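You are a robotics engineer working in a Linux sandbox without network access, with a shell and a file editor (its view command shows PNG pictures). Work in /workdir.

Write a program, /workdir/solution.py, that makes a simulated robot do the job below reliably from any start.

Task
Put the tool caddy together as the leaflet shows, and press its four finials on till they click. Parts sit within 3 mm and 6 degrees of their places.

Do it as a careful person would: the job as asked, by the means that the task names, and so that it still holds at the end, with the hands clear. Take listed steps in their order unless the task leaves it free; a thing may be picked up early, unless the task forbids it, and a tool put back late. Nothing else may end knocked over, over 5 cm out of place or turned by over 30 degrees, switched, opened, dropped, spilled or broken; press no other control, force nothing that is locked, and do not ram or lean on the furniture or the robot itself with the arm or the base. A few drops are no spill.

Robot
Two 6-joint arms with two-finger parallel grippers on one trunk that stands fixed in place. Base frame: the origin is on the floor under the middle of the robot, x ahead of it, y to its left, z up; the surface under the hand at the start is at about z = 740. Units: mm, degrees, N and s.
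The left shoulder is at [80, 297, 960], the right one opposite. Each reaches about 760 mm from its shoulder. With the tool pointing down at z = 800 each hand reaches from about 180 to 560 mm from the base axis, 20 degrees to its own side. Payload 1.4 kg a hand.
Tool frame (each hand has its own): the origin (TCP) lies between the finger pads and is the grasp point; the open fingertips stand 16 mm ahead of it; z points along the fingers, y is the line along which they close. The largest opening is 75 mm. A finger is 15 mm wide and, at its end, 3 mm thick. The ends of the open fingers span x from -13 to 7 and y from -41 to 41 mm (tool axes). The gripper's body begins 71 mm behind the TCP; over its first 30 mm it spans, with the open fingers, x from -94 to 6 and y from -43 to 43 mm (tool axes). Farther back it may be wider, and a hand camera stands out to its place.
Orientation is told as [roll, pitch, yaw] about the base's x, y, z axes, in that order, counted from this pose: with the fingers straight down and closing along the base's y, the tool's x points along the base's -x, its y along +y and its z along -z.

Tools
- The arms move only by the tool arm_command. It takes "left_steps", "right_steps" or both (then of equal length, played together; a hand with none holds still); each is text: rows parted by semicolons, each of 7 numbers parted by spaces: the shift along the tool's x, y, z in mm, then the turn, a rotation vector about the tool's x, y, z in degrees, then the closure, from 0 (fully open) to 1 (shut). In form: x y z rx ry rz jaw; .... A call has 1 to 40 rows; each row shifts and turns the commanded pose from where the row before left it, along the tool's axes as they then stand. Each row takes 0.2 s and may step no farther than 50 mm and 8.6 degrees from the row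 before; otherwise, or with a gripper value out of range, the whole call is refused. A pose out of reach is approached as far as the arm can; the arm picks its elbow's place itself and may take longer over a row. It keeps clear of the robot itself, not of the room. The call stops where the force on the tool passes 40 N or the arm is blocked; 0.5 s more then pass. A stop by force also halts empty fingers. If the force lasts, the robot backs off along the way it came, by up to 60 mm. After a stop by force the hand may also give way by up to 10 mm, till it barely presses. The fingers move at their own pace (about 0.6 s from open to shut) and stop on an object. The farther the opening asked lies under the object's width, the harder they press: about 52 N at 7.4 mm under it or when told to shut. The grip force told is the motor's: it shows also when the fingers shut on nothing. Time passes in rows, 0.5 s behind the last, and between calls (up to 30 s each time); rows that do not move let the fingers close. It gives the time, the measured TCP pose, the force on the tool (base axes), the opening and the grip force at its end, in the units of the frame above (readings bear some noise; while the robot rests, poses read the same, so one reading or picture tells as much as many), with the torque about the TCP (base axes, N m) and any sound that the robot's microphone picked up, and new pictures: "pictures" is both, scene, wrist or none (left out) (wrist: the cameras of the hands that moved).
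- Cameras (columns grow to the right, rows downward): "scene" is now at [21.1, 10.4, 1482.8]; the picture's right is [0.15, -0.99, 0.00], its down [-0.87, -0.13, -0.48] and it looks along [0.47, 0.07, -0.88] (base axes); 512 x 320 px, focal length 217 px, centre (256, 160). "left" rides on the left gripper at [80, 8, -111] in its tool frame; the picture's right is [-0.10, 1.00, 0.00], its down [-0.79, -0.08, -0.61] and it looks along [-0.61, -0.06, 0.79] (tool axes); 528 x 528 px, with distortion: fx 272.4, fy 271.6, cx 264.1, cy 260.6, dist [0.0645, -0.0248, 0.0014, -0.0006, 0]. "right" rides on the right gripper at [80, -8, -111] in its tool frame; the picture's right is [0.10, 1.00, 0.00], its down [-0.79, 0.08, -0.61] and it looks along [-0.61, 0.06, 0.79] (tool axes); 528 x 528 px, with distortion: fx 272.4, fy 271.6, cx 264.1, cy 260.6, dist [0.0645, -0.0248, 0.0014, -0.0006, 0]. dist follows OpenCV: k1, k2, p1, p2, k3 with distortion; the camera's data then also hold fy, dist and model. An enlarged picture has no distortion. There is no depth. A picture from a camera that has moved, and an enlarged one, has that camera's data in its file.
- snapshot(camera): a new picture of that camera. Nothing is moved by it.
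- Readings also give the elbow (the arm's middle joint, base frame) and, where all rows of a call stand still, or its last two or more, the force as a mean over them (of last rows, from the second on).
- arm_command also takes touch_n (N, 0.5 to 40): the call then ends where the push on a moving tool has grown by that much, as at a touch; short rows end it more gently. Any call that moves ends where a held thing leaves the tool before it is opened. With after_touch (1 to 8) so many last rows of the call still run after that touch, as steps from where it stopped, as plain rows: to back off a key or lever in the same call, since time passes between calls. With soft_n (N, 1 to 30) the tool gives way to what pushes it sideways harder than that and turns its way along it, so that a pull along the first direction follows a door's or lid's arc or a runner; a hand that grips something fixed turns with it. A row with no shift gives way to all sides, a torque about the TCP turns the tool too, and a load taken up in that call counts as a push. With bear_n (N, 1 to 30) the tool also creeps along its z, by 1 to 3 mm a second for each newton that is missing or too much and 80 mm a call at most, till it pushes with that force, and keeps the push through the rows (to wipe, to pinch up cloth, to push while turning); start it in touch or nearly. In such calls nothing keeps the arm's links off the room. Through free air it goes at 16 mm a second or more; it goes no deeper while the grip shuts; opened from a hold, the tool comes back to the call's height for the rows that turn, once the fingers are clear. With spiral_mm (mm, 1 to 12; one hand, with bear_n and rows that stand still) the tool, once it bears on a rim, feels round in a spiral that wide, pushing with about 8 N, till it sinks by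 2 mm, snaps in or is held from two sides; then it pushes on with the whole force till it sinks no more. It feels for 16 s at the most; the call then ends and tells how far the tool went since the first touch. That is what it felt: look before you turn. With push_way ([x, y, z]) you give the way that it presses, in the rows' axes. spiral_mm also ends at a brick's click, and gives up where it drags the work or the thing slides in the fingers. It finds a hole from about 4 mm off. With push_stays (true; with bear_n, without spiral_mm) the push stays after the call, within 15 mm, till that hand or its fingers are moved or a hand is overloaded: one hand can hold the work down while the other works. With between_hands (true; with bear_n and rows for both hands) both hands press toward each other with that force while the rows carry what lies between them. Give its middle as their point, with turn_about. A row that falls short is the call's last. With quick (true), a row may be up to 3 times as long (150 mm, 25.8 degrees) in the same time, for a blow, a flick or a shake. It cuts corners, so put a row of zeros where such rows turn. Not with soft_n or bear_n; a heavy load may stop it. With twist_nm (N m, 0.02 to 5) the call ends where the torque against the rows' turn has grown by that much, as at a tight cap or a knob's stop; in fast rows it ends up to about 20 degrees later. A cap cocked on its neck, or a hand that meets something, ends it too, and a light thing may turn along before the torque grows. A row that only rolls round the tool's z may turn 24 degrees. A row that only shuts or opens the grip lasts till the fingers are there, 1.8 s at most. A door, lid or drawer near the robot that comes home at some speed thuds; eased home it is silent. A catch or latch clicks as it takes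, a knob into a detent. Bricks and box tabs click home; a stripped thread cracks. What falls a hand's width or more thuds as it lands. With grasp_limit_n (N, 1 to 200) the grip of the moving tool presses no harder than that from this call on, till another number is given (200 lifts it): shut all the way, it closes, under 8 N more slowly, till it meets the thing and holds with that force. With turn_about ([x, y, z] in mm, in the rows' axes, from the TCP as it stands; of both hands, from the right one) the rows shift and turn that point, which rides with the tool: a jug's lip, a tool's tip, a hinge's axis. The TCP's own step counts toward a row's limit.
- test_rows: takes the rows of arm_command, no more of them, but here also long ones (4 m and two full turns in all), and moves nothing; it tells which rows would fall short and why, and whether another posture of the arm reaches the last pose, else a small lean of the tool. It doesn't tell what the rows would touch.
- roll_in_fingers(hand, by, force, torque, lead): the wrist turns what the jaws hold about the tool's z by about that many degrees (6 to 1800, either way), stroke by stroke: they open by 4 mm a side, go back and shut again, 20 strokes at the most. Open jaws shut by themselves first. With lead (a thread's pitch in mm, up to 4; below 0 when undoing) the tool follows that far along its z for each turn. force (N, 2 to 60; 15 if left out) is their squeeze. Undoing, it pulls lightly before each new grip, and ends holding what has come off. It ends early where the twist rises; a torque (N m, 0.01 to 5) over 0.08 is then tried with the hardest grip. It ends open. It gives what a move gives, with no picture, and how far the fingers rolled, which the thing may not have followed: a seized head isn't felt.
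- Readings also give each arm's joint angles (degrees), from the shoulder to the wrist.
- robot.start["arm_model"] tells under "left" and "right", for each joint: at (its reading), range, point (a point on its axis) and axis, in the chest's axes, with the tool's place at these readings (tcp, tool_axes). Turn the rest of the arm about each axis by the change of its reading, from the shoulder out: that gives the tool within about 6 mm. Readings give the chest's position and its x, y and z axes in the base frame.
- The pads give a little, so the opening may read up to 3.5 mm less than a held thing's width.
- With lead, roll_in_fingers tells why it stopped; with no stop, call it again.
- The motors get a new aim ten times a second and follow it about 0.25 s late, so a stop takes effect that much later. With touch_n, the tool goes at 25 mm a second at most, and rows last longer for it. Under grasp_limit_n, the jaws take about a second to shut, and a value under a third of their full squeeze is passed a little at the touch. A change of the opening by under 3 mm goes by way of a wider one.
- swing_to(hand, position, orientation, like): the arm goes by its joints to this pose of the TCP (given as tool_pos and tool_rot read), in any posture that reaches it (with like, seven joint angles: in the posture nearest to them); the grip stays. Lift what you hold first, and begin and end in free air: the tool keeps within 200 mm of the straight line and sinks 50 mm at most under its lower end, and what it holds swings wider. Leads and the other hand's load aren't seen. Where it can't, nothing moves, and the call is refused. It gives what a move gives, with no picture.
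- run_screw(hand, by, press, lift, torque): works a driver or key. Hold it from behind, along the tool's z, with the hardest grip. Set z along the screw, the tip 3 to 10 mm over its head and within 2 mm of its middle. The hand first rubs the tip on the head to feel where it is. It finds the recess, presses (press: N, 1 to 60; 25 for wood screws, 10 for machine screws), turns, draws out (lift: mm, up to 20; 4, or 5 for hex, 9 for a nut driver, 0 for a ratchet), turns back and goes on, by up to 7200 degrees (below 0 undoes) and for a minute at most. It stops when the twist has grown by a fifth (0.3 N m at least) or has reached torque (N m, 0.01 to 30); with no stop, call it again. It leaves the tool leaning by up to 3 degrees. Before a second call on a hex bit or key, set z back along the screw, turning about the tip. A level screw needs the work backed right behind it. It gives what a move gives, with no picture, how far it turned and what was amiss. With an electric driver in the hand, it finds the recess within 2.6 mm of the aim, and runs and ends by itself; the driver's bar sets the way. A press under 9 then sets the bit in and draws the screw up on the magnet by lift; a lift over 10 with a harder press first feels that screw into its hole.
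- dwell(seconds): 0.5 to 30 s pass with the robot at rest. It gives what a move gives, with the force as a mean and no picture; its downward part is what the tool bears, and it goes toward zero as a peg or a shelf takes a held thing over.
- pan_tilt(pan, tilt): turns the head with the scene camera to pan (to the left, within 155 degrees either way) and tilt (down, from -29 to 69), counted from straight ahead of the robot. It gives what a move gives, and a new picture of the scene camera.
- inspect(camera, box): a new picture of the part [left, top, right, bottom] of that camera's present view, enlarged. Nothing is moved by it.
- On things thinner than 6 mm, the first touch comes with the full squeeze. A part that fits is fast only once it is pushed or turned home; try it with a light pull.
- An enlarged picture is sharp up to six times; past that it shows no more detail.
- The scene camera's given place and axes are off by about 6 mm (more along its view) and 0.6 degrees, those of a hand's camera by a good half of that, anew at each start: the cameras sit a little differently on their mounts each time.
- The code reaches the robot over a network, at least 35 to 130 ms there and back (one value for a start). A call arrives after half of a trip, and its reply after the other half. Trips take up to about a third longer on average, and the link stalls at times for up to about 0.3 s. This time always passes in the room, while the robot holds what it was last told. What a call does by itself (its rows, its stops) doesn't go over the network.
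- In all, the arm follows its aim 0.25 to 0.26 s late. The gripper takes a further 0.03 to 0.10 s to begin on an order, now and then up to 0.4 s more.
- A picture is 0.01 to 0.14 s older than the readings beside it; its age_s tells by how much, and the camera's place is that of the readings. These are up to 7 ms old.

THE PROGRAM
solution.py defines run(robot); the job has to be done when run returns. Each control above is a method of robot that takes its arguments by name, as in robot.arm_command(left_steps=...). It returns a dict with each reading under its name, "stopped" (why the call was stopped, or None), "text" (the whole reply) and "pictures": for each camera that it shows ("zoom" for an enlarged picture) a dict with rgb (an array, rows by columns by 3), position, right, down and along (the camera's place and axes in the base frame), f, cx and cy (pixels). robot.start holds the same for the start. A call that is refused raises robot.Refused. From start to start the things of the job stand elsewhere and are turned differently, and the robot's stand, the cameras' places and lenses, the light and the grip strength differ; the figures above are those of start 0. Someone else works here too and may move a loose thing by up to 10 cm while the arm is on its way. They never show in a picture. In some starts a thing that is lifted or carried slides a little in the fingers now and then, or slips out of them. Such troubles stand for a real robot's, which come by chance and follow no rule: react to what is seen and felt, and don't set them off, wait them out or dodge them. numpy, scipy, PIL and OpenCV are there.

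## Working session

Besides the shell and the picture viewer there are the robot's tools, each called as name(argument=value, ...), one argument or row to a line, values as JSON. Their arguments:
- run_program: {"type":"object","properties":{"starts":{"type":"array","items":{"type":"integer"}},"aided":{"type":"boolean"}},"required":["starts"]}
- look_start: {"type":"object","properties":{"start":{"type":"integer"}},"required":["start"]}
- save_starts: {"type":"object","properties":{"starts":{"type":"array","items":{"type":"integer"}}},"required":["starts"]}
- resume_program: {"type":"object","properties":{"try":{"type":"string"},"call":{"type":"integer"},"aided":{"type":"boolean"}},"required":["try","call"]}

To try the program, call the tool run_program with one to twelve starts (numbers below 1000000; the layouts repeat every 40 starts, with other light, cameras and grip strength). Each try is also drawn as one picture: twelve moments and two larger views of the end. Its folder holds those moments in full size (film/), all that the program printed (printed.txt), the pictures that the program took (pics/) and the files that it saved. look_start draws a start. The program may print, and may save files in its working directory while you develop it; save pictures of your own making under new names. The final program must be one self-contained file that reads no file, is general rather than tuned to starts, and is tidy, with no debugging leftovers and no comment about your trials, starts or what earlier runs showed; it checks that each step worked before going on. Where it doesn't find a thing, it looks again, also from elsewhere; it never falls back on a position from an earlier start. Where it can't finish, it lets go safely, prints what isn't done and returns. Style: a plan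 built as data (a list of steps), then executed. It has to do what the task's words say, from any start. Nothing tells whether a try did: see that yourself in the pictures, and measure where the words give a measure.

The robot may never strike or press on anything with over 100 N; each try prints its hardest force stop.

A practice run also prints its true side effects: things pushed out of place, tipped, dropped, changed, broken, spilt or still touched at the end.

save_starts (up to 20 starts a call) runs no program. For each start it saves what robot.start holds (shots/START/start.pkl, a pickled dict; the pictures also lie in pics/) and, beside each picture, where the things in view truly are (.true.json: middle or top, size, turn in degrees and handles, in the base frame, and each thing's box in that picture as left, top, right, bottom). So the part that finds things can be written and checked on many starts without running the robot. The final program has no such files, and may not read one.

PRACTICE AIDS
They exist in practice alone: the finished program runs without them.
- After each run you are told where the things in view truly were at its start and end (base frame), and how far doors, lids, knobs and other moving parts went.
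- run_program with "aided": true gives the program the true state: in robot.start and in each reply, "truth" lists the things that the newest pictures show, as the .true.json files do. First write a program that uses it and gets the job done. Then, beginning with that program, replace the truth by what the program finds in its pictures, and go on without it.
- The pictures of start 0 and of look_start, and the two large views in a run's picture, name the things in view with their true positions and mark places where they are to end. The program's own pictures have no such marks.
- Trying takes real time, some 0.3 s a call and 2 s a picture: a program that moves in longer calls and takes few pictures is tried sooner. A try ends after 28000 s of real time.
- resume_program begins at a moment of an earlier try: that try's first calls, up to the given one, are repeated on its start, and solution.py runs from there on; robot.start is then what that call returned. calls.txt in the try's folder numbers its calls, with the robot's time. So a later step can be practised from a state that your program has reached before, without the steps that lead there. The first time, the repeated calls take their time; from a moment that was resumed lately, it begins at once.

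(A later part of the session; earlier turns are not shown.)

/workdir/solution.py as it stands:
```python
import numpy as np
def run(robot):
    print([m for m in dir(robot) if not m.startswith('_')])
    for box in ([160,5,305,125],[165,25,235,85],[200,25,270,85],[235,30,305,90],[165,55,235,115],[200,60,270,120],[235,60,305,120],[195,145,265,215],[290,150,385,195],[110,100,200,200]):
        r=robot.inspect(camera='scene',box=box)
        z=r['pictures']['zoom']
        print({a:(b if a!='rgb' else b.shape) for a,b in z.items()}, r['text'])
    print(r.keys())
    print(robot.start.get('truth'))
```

```bash
cd /workdir; ls -R runs/003_start5; head -c 1500 runs/003_start5/printed.txt; python3 -c "
from PIL import Image
import glob
fs=sorted(glob.glob('runs/003_start5/pics/*zoom*.png'))
print(fs,[Image.open(f).size for f in fs])
W=Image.new('RGB',(512*3,320*4))
for i,f in enumerate(fs):
    W.paste(Image.open(f),((i%3)*512,(i//3)*320))
W.save('pics/m.png')"
```

```text
runs/003_start5:
calls.txt
film
film.png
pics
printed.txt
solution.py

runs/003_start5/film:
00_0s.png
01_0s.png
02_0s.png
03_0s.png
04_0s.png
05_0s.png
06_1s.png
07_1s.png
08_1s.png
09_1s.png
10_1s.png
11_1s.png

runs/003_start5/pics:
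000_left.json
000_left.png
000_right.json
000_right.png
000_scene.json
000_scene.png
001_zoom.json
001_zoom.png
002_zoom.json
002_zoom.png
003_zoom.json
003_zoom.png
004_zoom.json
004_zoom.png
005_zoom.json
005_zoom.png
006_zoom.json
006_zoom.png
007_zoom.json
007_zoom.png
008_zoom.json
008_zoom.png
009_zoom.json
009_zoom.png
010_zoom.json
010_zoom.png
['Refused', 'start']
{'position': array([  20.7,   12.5, 1482.8]), 'right': array([ 0.1847, -0.9828,  0.    ]), 'down': array([-0.8627, -0.1622, -0.4791]), 'along': array([ 0.4708,  0.0885, -0.8778]), 'f': 663.1, 'cx': 318.7, 'cy': 413.3, 'age_s': 0.025, 'rgb': (320, 512, 3)} 2.67 times; it has an f, cx and cy of its own
{'position': array([  20.7,   12.5, 1482.8]), 'right': array([ 0.1847, -0.9828,  0.    ]), 'down': array([-0.8627, -0.1622, -0.4791]), 'along': array([ 0.4708,  0.0885, -0.8778]), 'f': 1326.2, 'cx': 554.7, 'cy': 720.0, 'age_s': 0.042, 'rgb': (320, 512, 3)} 5.33 times; it has an f, cx and cy of its own
{'position': array([  20.7,   12.5, 1482.8]), 'right': array([ 0.1847, -0.9828,  0.    ]), 'down': array([-0.8627, -0.1622, -0.4791]), 'along': array([ 0.4708,  0.0885, -0.8778]), 'f': 1326.2, 'cx': 368.0, 'cy': 720.0, 'age_s': 0.025, 'rgb': (320, 512, 3)} 5.33 times; it has an f, cx and cy of its own
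{'position': array([  20.7,   12.5, 1482.8]), 'right': array([ 0.1847, -0.9828,  0.    ]), 'down': array([-0.8627, -0.1622, -0.4791]), 'along': array([ 0.4708,  0.0885, -0.8778]), 'f': 1326.2, 'cx': 181.3, 'cy': 693.3, 'age_s': 0.031, 'rgb': (320, 512, 3)} 5.33 times; it has an f, cx and cy of its own
{'position': array([  20.7,   12.5, 1482.8]), 'right': array([ 0.1847, -0.9828,  0.    ]), 'down': array([-0.8627, -0.1622, -0.4791]), 'along': array([ 0.4708,  0.0885, -0.8778]), 'f': 1326.2, 'cx': 554.7, 'cy': 560.0, 'age_s': 0.024, 'rgb': (320, 512, 3)} 5.33 times;['runs/003_start5/pics/001_zoom.png', 'runs/003_start5/pics/002_zoom.png', 'runs/003_start5/pics/003_zoom.png', 'runs/003_start5/pics/004_zoom.png', 'runs/003_start5/pics/005_zoom.png', 'runs/003_start5/pics/006_zoom.png', 'runs/003_start5/pics/007_zoom.png', 'runs/003_start5/pics/008_zoom.png', 'runs/003_start5/pics/009_zoom.png', 'runs/003_start5/pics/010_zoom.png'] [(512, 320), (512, 320), (512, 320), (512, 320), (512, 320), (512, 320), (512, 320), (512, 320), (512, 320), (512, 320)]
```

View /workdir/pics/m.png

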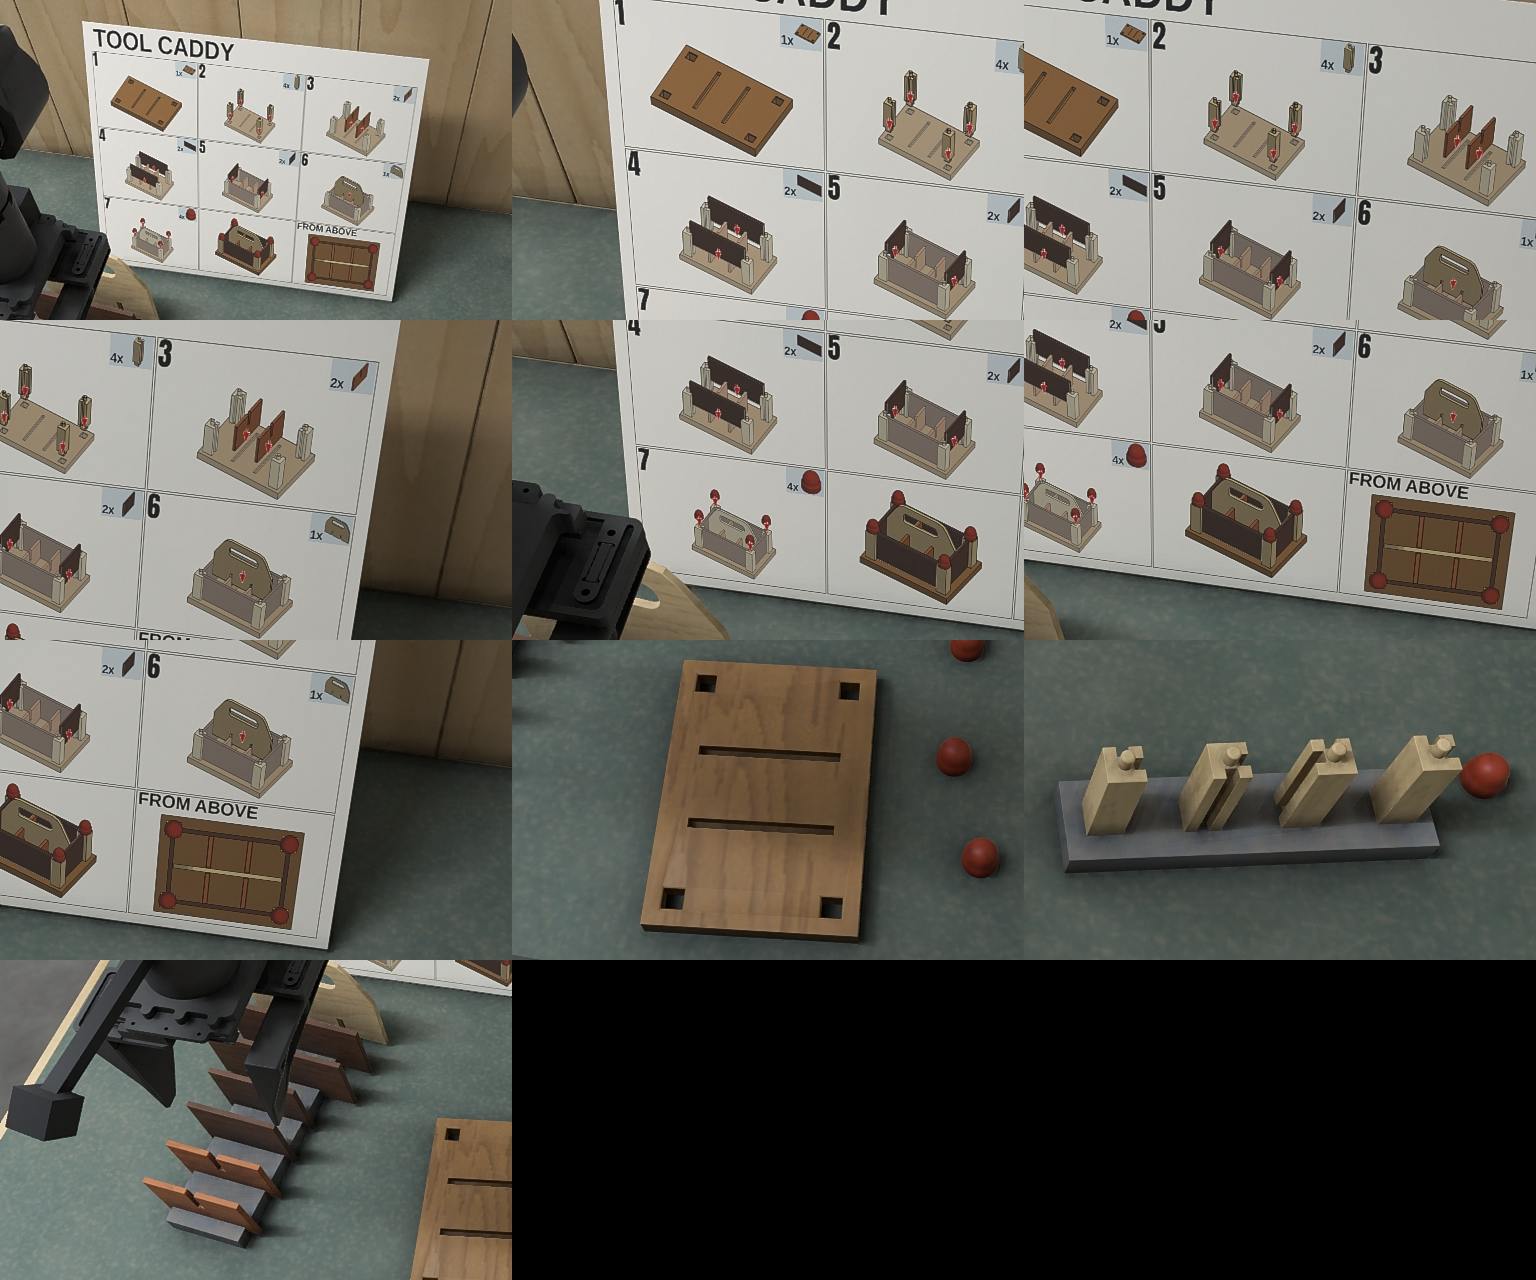

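View /workdir/runs/003_start5/film.png

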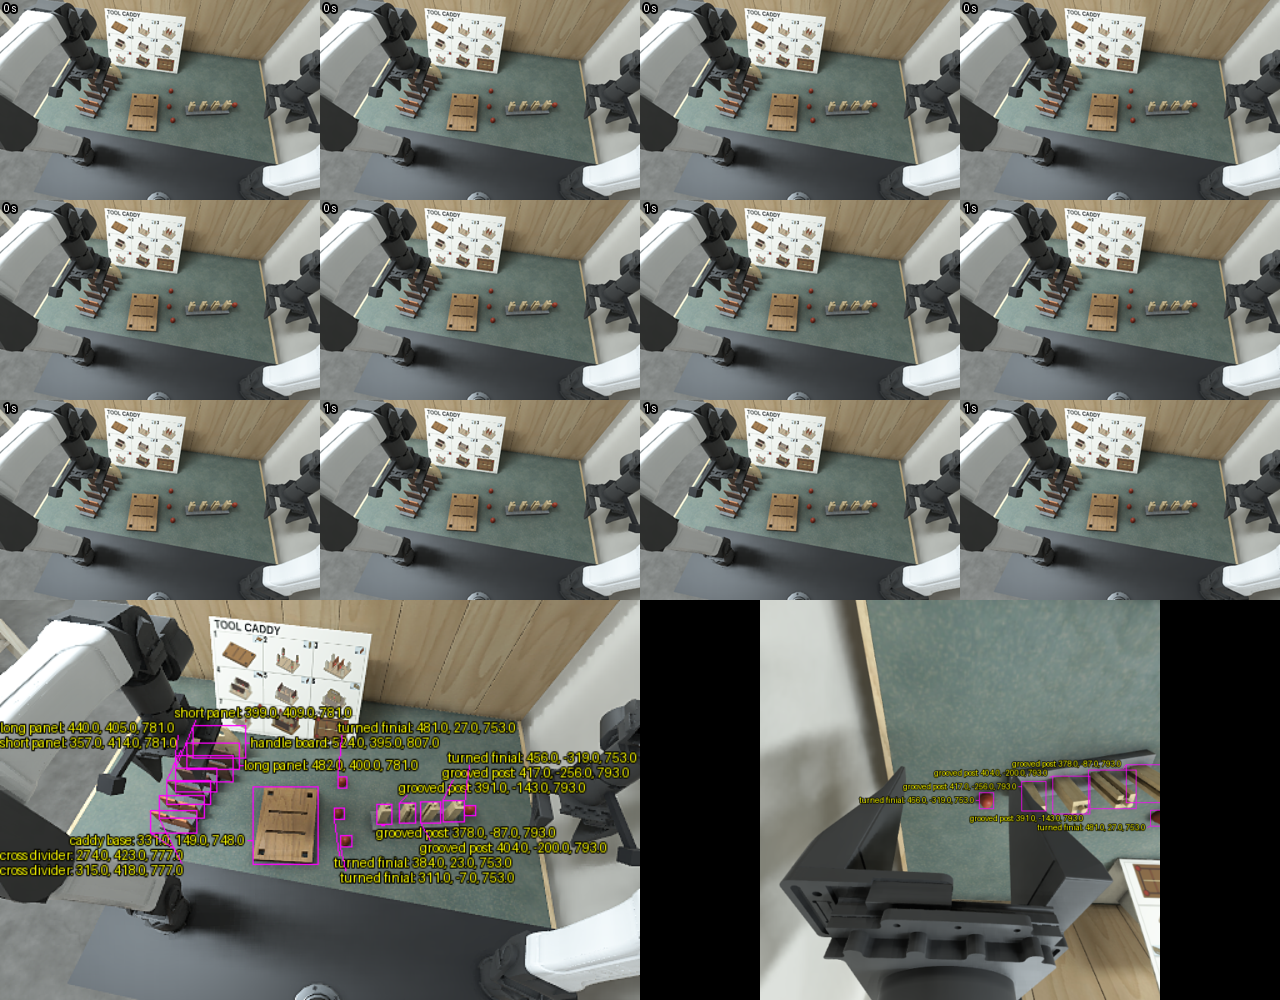

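```bash
cd /workdir; mkdir -p dev; cat > dev/kin_probe.py <<'E'
import pickle,numpy as np
from scipy.spatial.transform import Rotation as Rot
np.set_printoptions(precision=2,suppress=True,linewidth=150)
def fkall(m,q):
    T=np.eye(4);out=[]
    for i in range(7):
        a=np.array(m['axis'][i]);p=np.array(m['point'][i])
        out.append((T[:3,:3]@p+T[:3,3],T[:3,:3]@a))
        if np.linalg.norm(a)<.5: continue
        R=Rot.from_rotvec(a/np.linalg.norm(a)*np.radians(q[i]-m['at'][i])).as_matrix()
        S=np.eye(4);S[:3,:3]=R;S[:3,3]=p-R@p
        T=T@S
    return out,T[:3,:3]@m['tcp']+T[:3,3],T[:3,:3]@np.array(m['tool_axes']).T
for s in [0,1,3]:
    S=pickle.load(open(f'shots/{s}/start.pkl','rb'))
    print(s,S['chest position'],S['chest axes'])
    for h in ['left','right']:
        o,p,R=fkall(S['arm_model'][h],[0,0,0,90,90,90,0])
        print(h,[ (a,b) for a,b in o],p,R.T.tolist() and R.T.ravel())
for s in range(20):
    S=pickle.load(open(f'shots/{s}/start.pkl','rb'))
    P=S['pictures']
    print(s,np.array(S['left_tool_pos']),np.array(S['right_tool_pos']),S['head pan, tilt'],P['scene']['f'],P['scene']['position'],P['left']['f'],P['left']['dist'],P['right']['f'])
E
python3 dev/kin_probe.py
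```

```text
0 [0.2, 0.0, 960.0] [[1.0, 0.0004, 0.0], [-0.0004, 1.0, 0.0], [0.0, 0.0, 1.0]]
left [(array([ 60. , 300. , -40.9]), array([ 0.,  0., -1.])), (array([ 80.03, 299.95,   0.  ]), array([-0.,  1.,  0.])), (array([ 80.03, 299.95,   0.  ]), array([0., 0., 0.])), (array([ 80.04, 300.  , 264.04]), array([-0.,  1., -0.])), (array([324.98, 299.97, 324.  ]), array([-0.,  1., -0.])), (array([364.54, 299.99, 249.97]), array([ 1.,  0., -0.])), (array([325.  , 299.98, 214.7 ]), array([ 0., -0.,  1.]))] [280.97 299.99  83.69] [-1. -0.  0. -0.  1.  0. -0.  0. -1.]
right [(array([  60. , -300. ,  -40.9]), array([0., 0., 1.])), (array([  80.02, -299.93,    0.  ]), array([-0.,  1.,  0.])), (array([  80.02, -299.93,    0.  ]), array([0., 0., 0.])), (array([  79.97, -300.  ,  263.98]), array([-0.,  1.,  0.])), (array([ 324.99, -300.  ,  324.04]), array([-0.,  1.,  0.])), (array([ 364.53, -300.  ,  250.03]), array([-1., -0., -0.])), (array([ 325.  , -300.02,  214.74]), array([ 0.,  0., -1.]))] [ 281.   -299.98   83.7 ] [-1. -0. -0. -0.  1.  0.  0.  0. -1.]
1 [0.0, -0.2, 960.2] [[1.0, 0.0, 0.0], [0.0, 1.0, 0.0], [0.0, 0.0, 1.0]]
left [(array([ 60. , 300. , -40.9]), array([ 0.,  0., -1.])), (array([ 80.02, 299.93,   0.  ]), array([-0.,  1.,  0.])), (array([ 80.02, 299.93,   0.  ]), array([0., 0., 0.])), (array([ 80.03, 300.01, 263.97]), array([-0.,  1., -0.])), (array([325.04, 299.99, 323.96]), array([-0.,  1.,  0.])), (array([364.49, 299.98, 249.96]), array([1., 0., 0.])), (array([325.03, 299.96, 214.65]), array([ 0., -0.,  1.]))] [280.99 300.    83.65] [-1. -0.  0. -0.  1. -0. -0.  0. -1.]
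right [(array([  60. , -300. ,  -40.9]), array([0., 0., 1.])), (array([  79.95, -299.95,    0.  ]), array([0., 1., 0.])), (array([  79.95, -299.95,    0.  ]), array([0., 0., 0.])), (array([  80.  , -299.98,  264.  ]), array([ 0.,  1., -0.])), (array([ 325.  , -300.02,  323.94]), array([0., 1., 0.])), (array([ 364.52, -300.03,  249.95]), array([-1.,  0.,  0.])), (array([ 325.02, -300.01,  214.7 ]), array([-0.,  0., -1.]))] [ 280.97 -299.98   83.69] [-1.  0.  0.  0.  1.  0. -0.  0. -1.]
3 [0.1, -0.0, 959.9] [[1.0, 0.0, 0.0], [0.0, 1.0, 0.0], [0.0, 0.0, 1.0]]
left [(array([ 60. , 300. , -40.9]), array([ 0.,  0., -1.])), (array([ 79.95, 299.95,   0.  ]), array([-0.,  1.,  0.])), (array([ 79.95, 299.95,   0.  ]), array([0., 0., 0.])), (array([ 80.02, 300.02, 263.99]), array([-0.,  1.,  0.])), (array([324.99, 300.01, 324.04]), array([-0.,  1., -0.])), (array([364.48, 300.  , 250.01]), array([1., 0., 0.])), (array([325.01, 299.99, 214.72]), array([-0.,  0.,  1.]))] [281.01 299.96  83.68] [-1. -0. -0. -0.  1.  0.  0. -0. -1.]
right [(array([  60. , -300. ,  -40.9]), array([0., 0., 1.])), (array([  80.06, -299.95,    0.  ]), array([0., 1., 0.])), (array([  80.06, -299.95,    0.  ]), array([0., 0., 0.])), (array([  80.03, -299.97,  264.  ]), array([0., 1., 0.])), (array([ 325.  , -299.95,  323.91]), array([0., 1., 0.])), (array([ 364.51, -300.04,  249.94]), array([-1.,  0.,  0.])), (array([ 325.07, -299.99,  214.61]), array([-0., -0., -1.]))] [ 281.01 -300.05   83.7 ] [-1. -0.  0. -0.  1. -0. -0. -0. -1.]
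0 [300.1 260.4 975.8] [260.9 -70.1 996.5] [8.8, 61.4] 216.8 [  21.1   10.4 1482.8] 272.4 [ 0.06 -0.02  0.   -0.    0.  ] 272.4
1 [340.  197.4 955.6] [ 281.8 -426.1  951.9] [11.4, 56.4] 242.6 [  26.4   14.6 1489. ] 272.4 [ 0.06 -0.02  0.   -0.    0.  ] 272.4
2 [293.9 560.3 957.5] [322.1 -83.6 956.8] [12.9, 57.1] 238.8 [  26.8   16.6 1485.6] 272.4 [ 0.06 -0.02  0.   -0.    0.  ] 272.4
3 [278.2 437.6 954.4] [ 338.2 -202.6  956.9] [-1.9, 52.9] 219.7 [  31.7   -2.6 1493.7] 272.4 [ 0.06 -0.02  0.   -0.    0.  ] 272.4
4 [310.  119.9 957.8] [ 311.2 -116.3  957.9] [-11.1, 59.9] 198.2 [  22.4  -13.3 1484.6] 272.4 [ 0.06 -0.02  0.   -0.    0.  ] 272.4
5 [ 261.2  299.3 1026.6] [ 305.2 -381.6  953.6] [10.6, 61.4] 248.7 [  20.7   12.5 1482.8] 272.4 [ 0.06 -0.02  0.   -0.    0.  ] 272.4
6 [318.5 233.7 956.3] [ 316.5 -103.3  956.9] [16.6, 60.4] 195.6 [  20.2   19.7 1483.9] 272.4 [ 0.06 -0.02  0.   -0.    0.  ] 272.4
7 [318.6 106.5 956.2] [ 303.3 -134.3 1003.5] [-2.9, 60.2] 225.7 [  23.3   -3.5 1484.2] 272.4 [ 0.06 -0.02  0.   -0.    0.  ] 272.4
8 [ 300.1  149.7 1004.9] [322.7 -91.5 956.6] [10.4, 58.3] 233.3 [  24.4   13.  1486.6] 272.4 [ 0.06 -0.02  0.   -0.    0.  ] 272.4
9 [374.8 233.8 956.6] [264.1 -57.2 957.2] [-1.1, 61.2] 214.0 [  22.1   -1.2 1483.1] 272.4 [ 0.06 -0.02  0.   -0.    0.  ] 272.4
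10 [ 251.4   99.9 1017.3] [ 310.4 -116.6  957.6] [-2.3, 61.9] 218.7 [  21.2   -2.6 1482.3] 272.4 [ 0.06 -0.02  0.   -0.    0.  ] 272.4
11 [282.7 567.7 959.3] [ 315.2 -102.6  977.4] [-2.6, 51.8] 199.8 [  32.8   -3.6 1495.1] 272.4 [ 0.06 -0.02  0.   -0.    0.  ] 272.4
12 [307.4 126.4 957.4] [ 248.3 -477.   979.5] [-4.6, 62.3] 234.3 [  20.4   -5.4 1481.8] 272.4 [ 0.06 -0.02  0.   -0.    0.  ] 272.4
13 [306.2 125.7 957. ] [ 290.9 -160.3  988.6] [4.7, 59.7] 205.7 [  23.7    5.7 1484.8] 272.4 [ 0.06 -0.02  0.   -0.    0.  ] 272.4
14 [ 237.   492.  1013.7] [321.2 -83.1 957.6] [-12.4, 66.6] 254.1 [  13.5  -13.  1476.9] 272.4 [ 0.06 -0.02  0.   -0.    0.  ] 272.4
15 [308.5 122.3 957.3] [ 304.1 -130.2  979.5] [6.0, 58.8] 206.5 [  24.7    7.4 1485.9] 272.4 [ 0.06 -0.02  0.   -0.    0.  ] 272.4
16 [344.2 195.9 957. ] [ 271.2 -450.5  954.4] [6.2, 67.2] 190.8 [  13.9    6.5 1476.3] 272.4 [ 0.06 -0.02  0.   -0.    0.  ] 272.4
17 [299.9 149.7 998.9] [319.1 -87.6 957.6] [-3.3, 66.7] 204.6 [  14.8   -3.5 1476.9] 272.4 [ 0.06 -0.02  0.   -0.    0.  ] 272.4
18 [306.5 132.2 956.8] [ 314.4 -109.3  987.9] [5.3, 63.1] 247.5 [  19.4    6.1 1480.8] 272.4 [ 0.06 -0.02  0.   -0.    0.  ] 272.4
19 [354.6 169.5 957.5] [ 398.1 -299.5  954.9] [3.5, 66.2] 208.3 [  15.4    3.7 1477.4] 272.4 [ 0.06 -0.02  0.   -0.    0.  ] 272.4
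```

```bash
cd /workdir; cat > dev/xlib.py <<'E'
import numpy as np, cv2, pickle, time
from scipy.spatial.transform import Rotation as Rot
np.set_printoptions(precision=2,suppress=True,linewidth=170)
DOWN=np.diag([-1.,1.,-1.])
def pose(p=(0,0,0),R=np.eye(3)):
    T=np.eye(4);T[:3,:3]=R;T[:3,3]=p;return T
def rv(v): return Rot.from_rotvec(np.asarray(v,float),degrees=True).as_matrix()
def vr(R): return Rot.from_matrix(R).as_rotvec(degrees=True)
def tool(p,rpy=(0,0,0)): return pose(p,Rot.from_euler('xyz',rpy,degrees=True).as_matrix()@DOWN)
inv=np.linalg.inv
class Hand:
    def __init__(s,robot,name):
        s.r=robot;s.n=name;s.last=robot.start;s.cmd=s.read();s.jaw=1-robot.start[name+'_opening']/75
        s.jaw=min(max(s.jaw,0),1)
    def read(s): return tool(s.last[s.n+'_tool_pos'],s.last[s.n+'_tool_rot'])
    def rows(s,rows,**k):
        txt=';'.join(' '.join(f'{v:.4f}' for v in r) for r in rows)
        for r in rows: s.cmd=s.cmd@pose(r[:3],rv(r[3:6]))
        s.last=s.r.arm_command(**{s.n+'_steps':txt},**k);return s.last
    def go(s,T,jaw=None,step=35,hold=0,**k):
        if jaw is not None: s.jaw=jaw
        A=s.cmd;d=T[:3,3]-A[:3,3];w=vr(A[:3,:3].T@T[:3,:3])
        n=int(max(1,np.ceil(np.linalg.norm(d)/step),np.ceil(np.linalg.norm(w)/8)))
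        rows=[];P=A
        for i in range(1,n+1):
            Q=pose(A[:3,3]+d*i/n,A[:3,:3]@rv(w*i/n));D=inv(P)@Q
            rows.append([*D[:3,3],*vr(D[:3,:3]),s.jaw]);P=Q
        rows+=[[0]*6+[s.jaw]]*hold
        return s.rows(rows,**k)
    def show(s,tag=''):
        M=s.read();L=s.last
        print(f"{tag} t={L['t']} pos",M[:3,3],'off',M[:3,3]-s.cmd[:3,3],'rot off',vr(M[:3,:3]@s.cmd[:3,:3].T),'F',np.array(L[s.n+'_ft_force']),'open',L[s.n+'_opening'],L['stopped'] or '')
E
cat > dev/e1.py <<'E'
def run(robot):
    L=Hand(robot,'left');R=Hand(robot,'right')
    log=[]
    def shot(h,tag):
        r=robot.snapshot(camera=h.n);log.append((tag,h.n,h.cmd.copy(),{k:v for k,v in h.last.items() if k!='pictures'},r['pictures'][h.n]))
    L.go(tool([300,149,930],[0,0,0]));L.show('a');print(L.last['text']);shot(L,'base')
    L.rows([[0]*7]*3);L.show('still')
    for ax in range(3):
        for sg in (1,-1):
            for i in range(6):
                T=L.cmd.copy();T[ax,3]+=sg*1.0;L.go(T);L.show(f'ax{ax} {sg}')
    for p,o in [([350,149,860],[0,0,0]),([350,149,860],[0,0,45]),([331,170,860],[0,0,85]),([331,130,860],[0,0,-90]),([420,149,860],[0,0,0]),([380,100,810],[0,0,0]),([380,100,860],[0,-25,0])]:
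        L.go(tool(p,o));L.show('b');shot(L,'base')
    L.go(tool([330,300,950],[0,0,0]))
    R.go(tool([400,-170,900],[0,0,13]));R.show('post');shot(R,'post')
    for box in ([60,100,260,300],[260,100,460,300]): robot.inspect(camera='right',box=box)
    R.go(tool([340,-180,830],[0,-40,13]));R.show('post');shot(R,'post')
    for box in ([100,80,300,280],[240,80,440,280]): robot.inspect(camera='right',box=box)
    pickle.dump(log,open('e1.pkl','wb'))
E
cat dev/xlib.py dev/e1.py > solution.py
```

```text
(no output)
```

run_program(
  starts=[5],
  aided=true,
)

```text
start 5: the program ran to its end; ended at 51 s after 62 calls; force stops 0; side effects: none; picture: runs/004_start5/film.png
truly, at the start (base frame, mm): caddy base middle [331.0, 149.0, 748.0], turned -173.0 degrees; grooved post middle [378.0, -87.0, 793.0], turned -77.0 degrees; grooved post middle [391.0, -143.0, 793.0], turned -167.0 degrees; grooved post middle [404.0, -200.0, 793.0], turned 13.0 degrees; grooved post middle [417.0, -256.0, 793.0], turned -77.0 degrees; cross divider middle [274.0, 423.0, 777.0], turned -96.0 degrees; short panel middle [357.0, 414.0, 781.0], turned -96.0 degrees; long panel middle [440.0, 405.0, 781.0], turned -96.0 degrees; cross divider middle [315.0, 418.0, 777.0], turned -96.0 degrees; short panel middle [399.0, 409.0, 781.0], turned -96.0 degrees; long panel middle [482.0, 400.0, 781.0], turned -96.0 degrees; handle board middle [524.0, 395.0, 807.0], turned -96.0 degrees; turned finial middle [384.0, 23.0, 753.0], turned 40.0 degrees; turned finial middle [481.0, 27.0, 753.0], turned -132.0 degrees; turned finial middle [456.0, -319.0, 753.0], turned 180.0 degrees; turned finial middle [311.0, -7.0, 753.0], turned -134.0 degrees
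truly, at the end (base frame, mm): caddy base middle [331.0, 149.0, 748.0], turned -173.0 degrees; grooved post middle [378.0, -87.0, 793.0], turned -77.0 degrees; grooved post middle [391.0, -143.0, 793.0], turned -167.0 degrees; grooved post middle [404.0, -200.0, 793.0], turned 13.0 degrees; grooved post middle [417.0, -256.0, 793.0], turned -77.0 degrees; cross divider middle [274.0, 423.0, 777.0], turned -96.0 degrees; short panel middle [357.0, 414.0, 781.0], turned -96.0 degrees; long panel middle [440.0, 405.0, 781.0], turned -96.0 degrees; cross divider middle [315.0, 418.0, 777.0], turned -96.0 degrees; short panel middle [399.0, 409.0, 781.0], turned -96.0 degrees; long panel middle [482.0, 400.0, 781.0], turned -96.0 degrees; handle board middle [524.0, 395.0, 807.0], turned -96.0 degrees; turned finial middle [384.0, 23.0, 753.0], turned 40.0 degrees; turned finial middle [481.0, 27.0, 753.0], turned -132.0 degrees; turned finial middle [456.0, -319.0, 753.0], turned 180.0 degrees; turned finial middle [311.0, -7.0, 753.0], turned -134.0 degrees
] open 75.0 
ax1 -1 t=20.9 pos [298.7 152.2 929.2] off [-1.3  3.2 -0.8] rot off [ 0.4  0.5 -0.4] F [-1.3  0.8 -1.9] open 75.0 
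ax2 1 t=21.6 pos [298.7 152.3 929.2] off [-1.3  3.3 -1.8] rot off [ 0.4  0.5 -0.3] F [-0.6  0.1 -0.7] open 75.0 
ax2 1 t=22.4 pos [298.6 152.2 929.3] off [-1.4  3.2 -2.7] rot off [ 0.4  0.6 -0.3] F [-0.9  0.9 -0.6] open 75.0 
ax2 1 t=23.1 pos [298.5 152.3 929.4] off [-1.5  3.3 -3.6] rot off [ 0.5  0.6 -0.4] F [-1.   1.1 -1.1] open 75.0 
ax2 1 t=23.8 pos [298.4 152.3 929.5] off [-1.6  3.3 -4.5] rot off [ 0.5  0.6 -0.4] F [-0.8  1.  -2. ] open 75.0 
ax2 1 t=24.6 pos [298.4 152.1 929.6] off [-1.6  3.1 -5.4] rot off [ 0.5  0.6 -0.3] F [-2.3  1.4 -1.9] open 75.0 
ax2 1 t=25.3 pos [298.3 151.9 930. ] off [-1.7  2.9 -6. ] rot off [ 0.5  0.6 -0.3] F [-1.1  1.2 -3.2] open 75.0 
ax2 -1 t=26.1 pos [298.4 151.8 930. ] off [-1.6  2.8 -5. ] rot off [ 0.5  0.6 -0.3] F [-0.5  1.3 -1.9] open 75.0 
ax2 -1 t=26.9 pos [298.6 151.6 930. ] off [-1.4  2.6 -4. ] rot off [ 0.4  0.5 -0.3] F [-0.4  1.7 -1.3] open 75.0 
ax2 -1 t=27.6 pos [298.7 151.5 930. ] off [-1.3  2.5 -3. ] rot off [ 0.4  0.5 -0.3] F [ 1.3  1.8 -0.6] open 75.0 
ax2 -1 t=28.4 pos [298.8 151.7 930. ] off [-1.2  2.7 -2. ] rot off [ 0.4  0.5 -0.3] F [-0.8  0.4 -0.7] open 75.0 
ax2 -1 t=29.1 pos [299.  151.6 929.8] off [-1.   2.6 -1.2] rot off [ 0.4  0.5 -0.3] F [ 0.8  1.  -1.4] open 75.0 
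ax2 -1 t=29.9 pos [299.1 151.5 929.7] off [-0.9  2.5 -0.3] rot off [ 0.4  0.4 -0.3] F [0.7 0.8 0.3] open 75.0 
b t=31.0 pos [337.3 150.8 862.2] off [-12.7   1.8   2.2] rot off [0.89 1.51 0.69] F [-5.3  1.6  0. ] open 75.0 
b t=32.8 pos [346.9 149.5 854.7] off [-3.1  0.5 -5.3] rot off [ 0.67  1.47 -2.81] F [ 5.2 -1.9 -0.3] open 75.0 
b t=34.4 pos [326.  170.4 856.4] off [-5.   0.4 -3.6] rot off [ 0.56  1.35 -2.99] F [ 3.7 -2.  -1.2] open 75.0 
b t=39.5 pos [332.1 130.8 857.8] off [ 1.1  0.8 -2.2] rot off [0.49 0.41 2.3 ] F [ 5.1 -2.1 -0.5] open 75.0 
b t=42.5 pos [419.3 148.7 864.5] off [-0.7 -0.3  4.5] rot off [-0.23 -1.2  -2.5 ] F [-7.4  2.6 -0.4] open 75.0 
b t=43.7 pos [383.3 101.6 819. ] off [3.3 1.6 9. ] rot off [ 0.1 -0.2 -1.2] F [-0.3  0.2  2. ] open 75.0 
b t=45.1 pos [374.2 100.6 852.8] off [-5.8  0.6 -7.2] rot off [ 0.49  3.3  -0.9 ] F [ 4.6 -2.2  0. ] open 75.0 
post t=49.1 pos [ 396.2 -172.   899.4] off [-3.8 -2.  -0.6] rot off [ 0.38 -0.32  0.9 ] F [-5.9 -1.3 -0.9] open 75.0 
post t=50.8 pos [ 323.4 -186.3  814.9] off [-16.6  -6.3 -15.1] rot off [-2.29  5.93  1.1 ] F [ 3.5  1.7 -2.2] open 75.0
```

```bash
cd /workdir; d=$(ls -d runs/* | tail -1); ls $d $d/pics; cat $d/printed.txt
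```

```text
runs/004_start5:
calls.txt
e1.pkl
film
film.png
pics
printed.txt
solution.py

runs/004_start5/pics:
000_left.json
000_left.png
000_right.json
000_right.png
000_scene.json
000_scene.png
002_left.json
002_left.png
046_left.json
046_left.png
049_left.json
049_left.png
051_left.json
051_left.png
054_left.json
054_left.png
056_left.json
056_left.png
058_left.json
058_left.png
061_left.json
061_left.png
064_right.json
064_right.png
065_zoom.json
065_zoom.png
066_zoom.json
066_zoom.png
069_right.json
069_right.png
070_zoom.json
070_zoom.png
071_zoom.json
071_zoom.png
a t=1.8 pos [292.8 156.2 928.9] off [-7.2  7.2 -1.1] rot off [ 0.92  1.49 -1.51] F [-4.5  2.9 -1.7] open 75.0 
t: 1.8
left_tool_pos: [292.8, 156.2, 928.9]
left_tool_rot: [0.9, 1.5, -1.5]
left_ft_force: [-4.5, 2.9, -1.7]
left_ft_torque: [0.03, 0.05, -0.06]
left_opening: 75.0
left_gripper_force: 0.0
left_joint angles: [27.7, 11.5, 0.0, 103.9, 66.3, 90.2, 26.2]
left_elbow: [126.8, 268.3, 1221.3]
right_tool_pos: [305.1, -381.6, 953.5]
right_tool_rot: [0.0, 1.2, -0.8]
right_ft_force: [-0.6, -0.5, -0.4]
right_ft_torque: [0.02, 0.01, 0.01]
right_opening: 75.0
right_gripper_force: 0.0
right_joint angles: [-15.7, 7.6, 0.0, 102.7, 70.8, 90.3, -14.9]
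right_elbow: [112.8, -315.4, 1224.5]
left joints allow a turn about the tool's z of: [150.0, -90.0]
chest position: [-0.0, -0.1, 960.0]
chest axes: [[1.0, 0.0, 0.0], [0.0, 1.0, 0.0], [0.0, 0.0, 1.0]]
head pan, tilt: [10.6, 61.4]
still t=3.0 pos [295.3 154.3 929.2] off [-4.7  5.3 -0.8] rot off [ 0.61  0.9  -0.7 ] F [-3.2  2.1 -1.8] open 75.0 
ax0 1 t=3.7 pos [296.  153.7 929.6] off [-5.   4.7 -0.4] rot off [ 0.6  0.8 -0.7] F [-3.9  2.7 -1.6] open 75.0 
ax0 1 t=4.5 pos [296.9 153.7 930.3] off [-5.1  4.7  0.3] rot off [ 0.5  0.6 -0.7] F [-4.1  3.3 -1.7] open 75.0 
ax0 1 t=5.2 pos [298.1 153.  930.6] off [-4.9  4.   0.6] rot off [ 0.4  0.5 -0.7] F [-4.9  3.1 -0.9] open 75.0 
ax0 1 t=6.0 pos [299.4 152.1 931.4] off [-4.6  3.1  1.4] rot off [ 0.3  0.3 -0.7] F [-4.8  3.6 -0.7] open 75.0 
ax0 1 t=6.7 pos [300.3 152.  931.4] off [-4.7  3.   1.4] rot off [ 0.3  0.3 -0.7] F [-4.9  3.2 -2. ] open 75.0 
ax0 1 t=7.5 pos [301.2 152.4 931.2] off [-4.8  3.4  1.2] rot off [ 0.3  0.3 -0.6] F [-3.9  2.3 -1. ] open 75.0 
ax0 -1 t=8.2 pos [301.1 152.2 931.2] off [-3.9  3.2  1.2] rot off [ 0.3  0.3 -0.6] F [-3.6  1.9 -1.1] open 75.0 
ax0 -1 t=8.9 pos [300.7 151.7 931.3] off [-3.3  2.7  1.3] rot off [ 0.3  0.2 -0.7] F [-2.7  1.6 -0.7] open 75.0 
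ax0 -1 t=9.7 pos [300.7 151.6 931.3] off [-2.3  2.6  1.3] rot off [ 0.3  0.2 -0.7] F [-1.9 -0.1 -1. ] open 75.0 
ax0 -1 t=10.4 pos [300.7 151.5 931.3] off [-1.3  2.5  1.3] rot off [ 0.3  0.2 -0.7] F [-0.7  0.4  0.2] open 75.0 
ax0 -1 t=11.2 pos [300.6 151.5 931.3] off [-0.4  2.5  1.3] rot off [ 0.3  0.2 -0.7] F [0.5 0.7 0.8] open 75.0 
ax0 -1 t=11.9 pos [300.6 151.5 931.3] off [0.6 2.5 1.3] rot off [ 0.3  0.2 -0.7] F [0.7 0.9 1. ] open 75.0 
ax1 1 t=12.7 pos [300.5 151.4 931.4] off [0.5 1.4 1.4] rot off [ 0.3  0.2 -0.7] F [ 2.1 -0.3  1.2] open 75.0 
ax1 1 t=13.4 pos [300.7 151.8 931.4] off [0.7 0.8 1.4] rot off [ 0.3  0.2 -0.6] F [ 2.7 -0.5  0.4] open 75.0 
ax1 1 t=14.2 pos [300.9 152.2 931.4] off [0.9 0.2 1.4] rot off [ 0.3  0.2 -0.6] F [ 3.7 -2.   2.4] open 75.0 
ax1 1 t=14.9 pos [300.6 153.1 930.8] off [0.6 0.1 0.8] rot off [ 0.4  0.4 -0.5] F [ 2.6 -1.8  1.8] open 75.0 
ax1 1 t=15.6 pos [300.  153.6 930.1] off [ 0.  -0.4  0.1] rot off [ 0.4  0.5 -0.4] F [ 2.3 -1.4  1.7] open 75.0 
ax1 1 t=16.4 pos [299.7 153.8 929.9] off [-0.3 -1.2 -0.1] rot off [ 0.5  0.6 -0.4] F [ 4.2 -2.6  0.5] open 75.0 
ax1 -1 t=17.1 pos [299.4 154.  929.3] off [-0.6  0.  -0.7] rot off [ 0.5  0.6 -0.4] F [ 2.9 -2.7  0.7] open 75.0 
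ax1 -1 t=17.9 pos [299.4 153.8 929.3] off [-0.6  0.8 -0.7] rot off [ 0.4  0.6 -0.4] F [ 3.5 -1.3  0.8] open 75.0 
ax1 -1 t=18.6 pos [299.3 153.3 929.1] off [-0.7  1.3 -0.9] rot off [ 0.4  0.5 -0.5] F [ 2.5 -1.6  1.3] open 75.0 
ax1 -1 t=19.4 pos [298.9 152.8 929.2] off [-1.1  1.8 -0.8] rot off [ 0.4  0.5 -0.6] F [ 1.7 -0.4  0.2] open 75.0 
ax1 -1 t=20.1 pos [298.7 152.5 929.2] off [-1.3  2.5 -0.8] rot off [ 0.4  0.5 -0.5] F [ 0.3  0.3 -1.2] open 75.0 
ax1 -1 t=20.9 pos [298.7 152.2 929.2] off [-1.3  3.2 -0.8] rot off [ 0.4  0.5 -0.4] F [-1.3  0.8 -1.9] open 75.0 
ax2 1 t=21.6 pos [298.7 152.3 929.2] off [-1.3  3.3 -1.8] rot off [ 0.4  0.5 -0.3] F [-0.6  0.1 -0.7] open 75.0 
ax2 1 t=22.4 pos [298.6 152.2 929.3] off [-1.4  3.2 -2.7] rot off [ 0.4  0.6 -0.3] F [-0.9  0.9 -0.6] open 75.0 
ax2 1 t=23.1 pos [298.5 152.3 929.4] off [-1.5  3.3 -3.6] rot off [ 0.5  0.6 -0.4] F [-1.   1.1 -1.1] open 75.0 
ax2 1 t=23.8 pos [298.4 152.3 929.5] off [-1.6  3.3 -4.5] rot off [ 0.5  0.6 -0.4] F [-0.8  1.  -2. ] open 75.0 
ax2 1 t=24.6 pos [298.4 152.1 929.6] off [-1.6  3.1 -5.4] rot off [ 0.5  0.6 -0.3] F [-2.3  1.4 -1.9] open 75.0 
ax2 1 t=25.3 pos [298.3 151.9 930. ] off [-1.7  2.9 -6. ] rot off [ 0.5  0.6 -0.3] F [-1.1  1.2 -3.2] open 75.0 
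ax2 -1 t=26.1 pos [298.4 151.8 930. ] off [-1.6  2.8 -5. ] rot off [ 0.5  0.6 -0.3] F [-0.5  1.3 -1.9] open 75.0 
ax2 -1 t=26.9 pos [298.6 151.6 930. ] off [-1.4  2.6 -4. ] rot off [ 0.4  0.5 -0.3] F [-0.4  1.7 -1.3] open 75.0 
ax2 -1 t=27.6 pos [298.7 151.5 930. ] off [-1.3  2.5 -3. ] rot off [ 0.4  0.5 -0.3] F [ 1.3  1.8 -0.6] open 75.0 
ax2 -1 t=28.4 pos [298.8 151.7 930. ] off [-1.2  2.7 -2. ] rot off [ 0.4  0.5 -0.3] F [-0.8  0.4 -0.7] open 75.0 
ax2 -1 t=29.1 pos [299.  151.6 929.8] off [-1.   2.6 -1.2] rot off [ 0.4  0.5 -0.3] F [ 0.8  1.  -1.4] open 75.0 
ax2 -1 t=29.9 pos [299.1 151.5 929.7] off [-0.9  2.5 -0.3] rot off [ 0.4  0.4 -0.3] F [0.7 0.8 0.3] open 75.0 
b t=31.0 pos [337.3 150.8 862.2] off [-12.7   1.8   2.2] rot off [0.89 1.51 0.69] F [-5.3  1.6  0. ] open 75.0 
b t=32.8 pos [346.9 149.5 854.7] off [-3.1  0.5 -5.3] rot off [ 0.67  1.47 -2.81] F [ 5.2 -1.9 -0.3] open 75.0 
b t=34.4 pos [326.  170.4 856.4] off [-5.   0.4 -3.6] rot off [ 0.56  1.35 -2.99] F [ 3.7 -2.  -1.2] open 75.0 
b t=39.5 pos [332.1 130.8 857.8] off [ 1.1  0.8 -2.2] rot off [0.49 0.41 2.3 ] F [ 5.1 -2.1 -0.5] open 75.0 
b t=42.5 pos [419.3 148.7 864.5] off [-0.7 -0.3  4.5] rot off [-0.23 -1.2  -2.5 ] F [-7.4  2.6 -0.4] open 75.0 
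b t=43.7 pos [383.3 101.6 819. ] off [3.3 1.6 9. ] rot off [ 0.1 -0.2 -1.2] F [-0.3  0.2  2. ] open 75.0 
b t=45.1 pos [374.2 100.6 852.8] off [-5.8  0.6 -7.2] rot off [ 0.49  3.3  -0.9 ] F [ 4.6 -2.2  0. ] open 75.0 
post t=49.1 pos [ 396.2 -172.   899.4] off [-3.8 -2.  -0.6] rot off [ 0.38 -0.32  0.9 ] F [-5.9 -1.3 -0.9] open 75.0 
post t=50.8 pos [ 323.4 -186.3  814.9] off [-16.6  -6.3 -15.1] rot off [-2.29  5.93  1.1 ] F [ 3.5  1.7 -2.2] open 75.0 
```

```bash
cd /workdir; cat > dev/mont.py <<'E'
import sys
from PIL import Image,ImageDraw
out,cols,scale=sys.argv[1],int(sys.argv[2]),float(sys.argv[3]);fs=sys.argv[4:]
ims=[Image.open(f).convert('RGB') for f in fs]
ims=[i.resize((int(i.width*scale),int(i.height*scale)),Image.LANCZOS) for i in ims]
w=max(i.width for i in ims);h=max(i.height for i in ims)
W=Image.new('RGB',(w*cols,h*((len(ims)+cols-1)//cols)))
for k,(i,f) in enumerate(zip(ims,fs)):
    ImageDraw.Draw(i).text((3,3),f.split('/')[-1],fill=(255,255,0));W.paste(i,((k%cols)*w,(k//cols)*h))
W.save(out)
E
d=runs/004_start5/pics; python3 dev/mont.py pics/m.png 3 1 $d/{002_left,051_left,058_left,064_right,065_zoom,066_zoom,069_right,070_zoom,071_zoom}.png; cat $d/070_zoom.json
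```

```text
{"position": [207.6, -220.8, 860.9], "right": [-0.3159, 0.9464, -0.0664], "down": [0.2458, 0.1493, 0.9577], "along": [0.9164, 0.2862, -0.2799], "f": 730.4, "cx": 431.3, "cy": 475.7, "age_s": 0.023}
```

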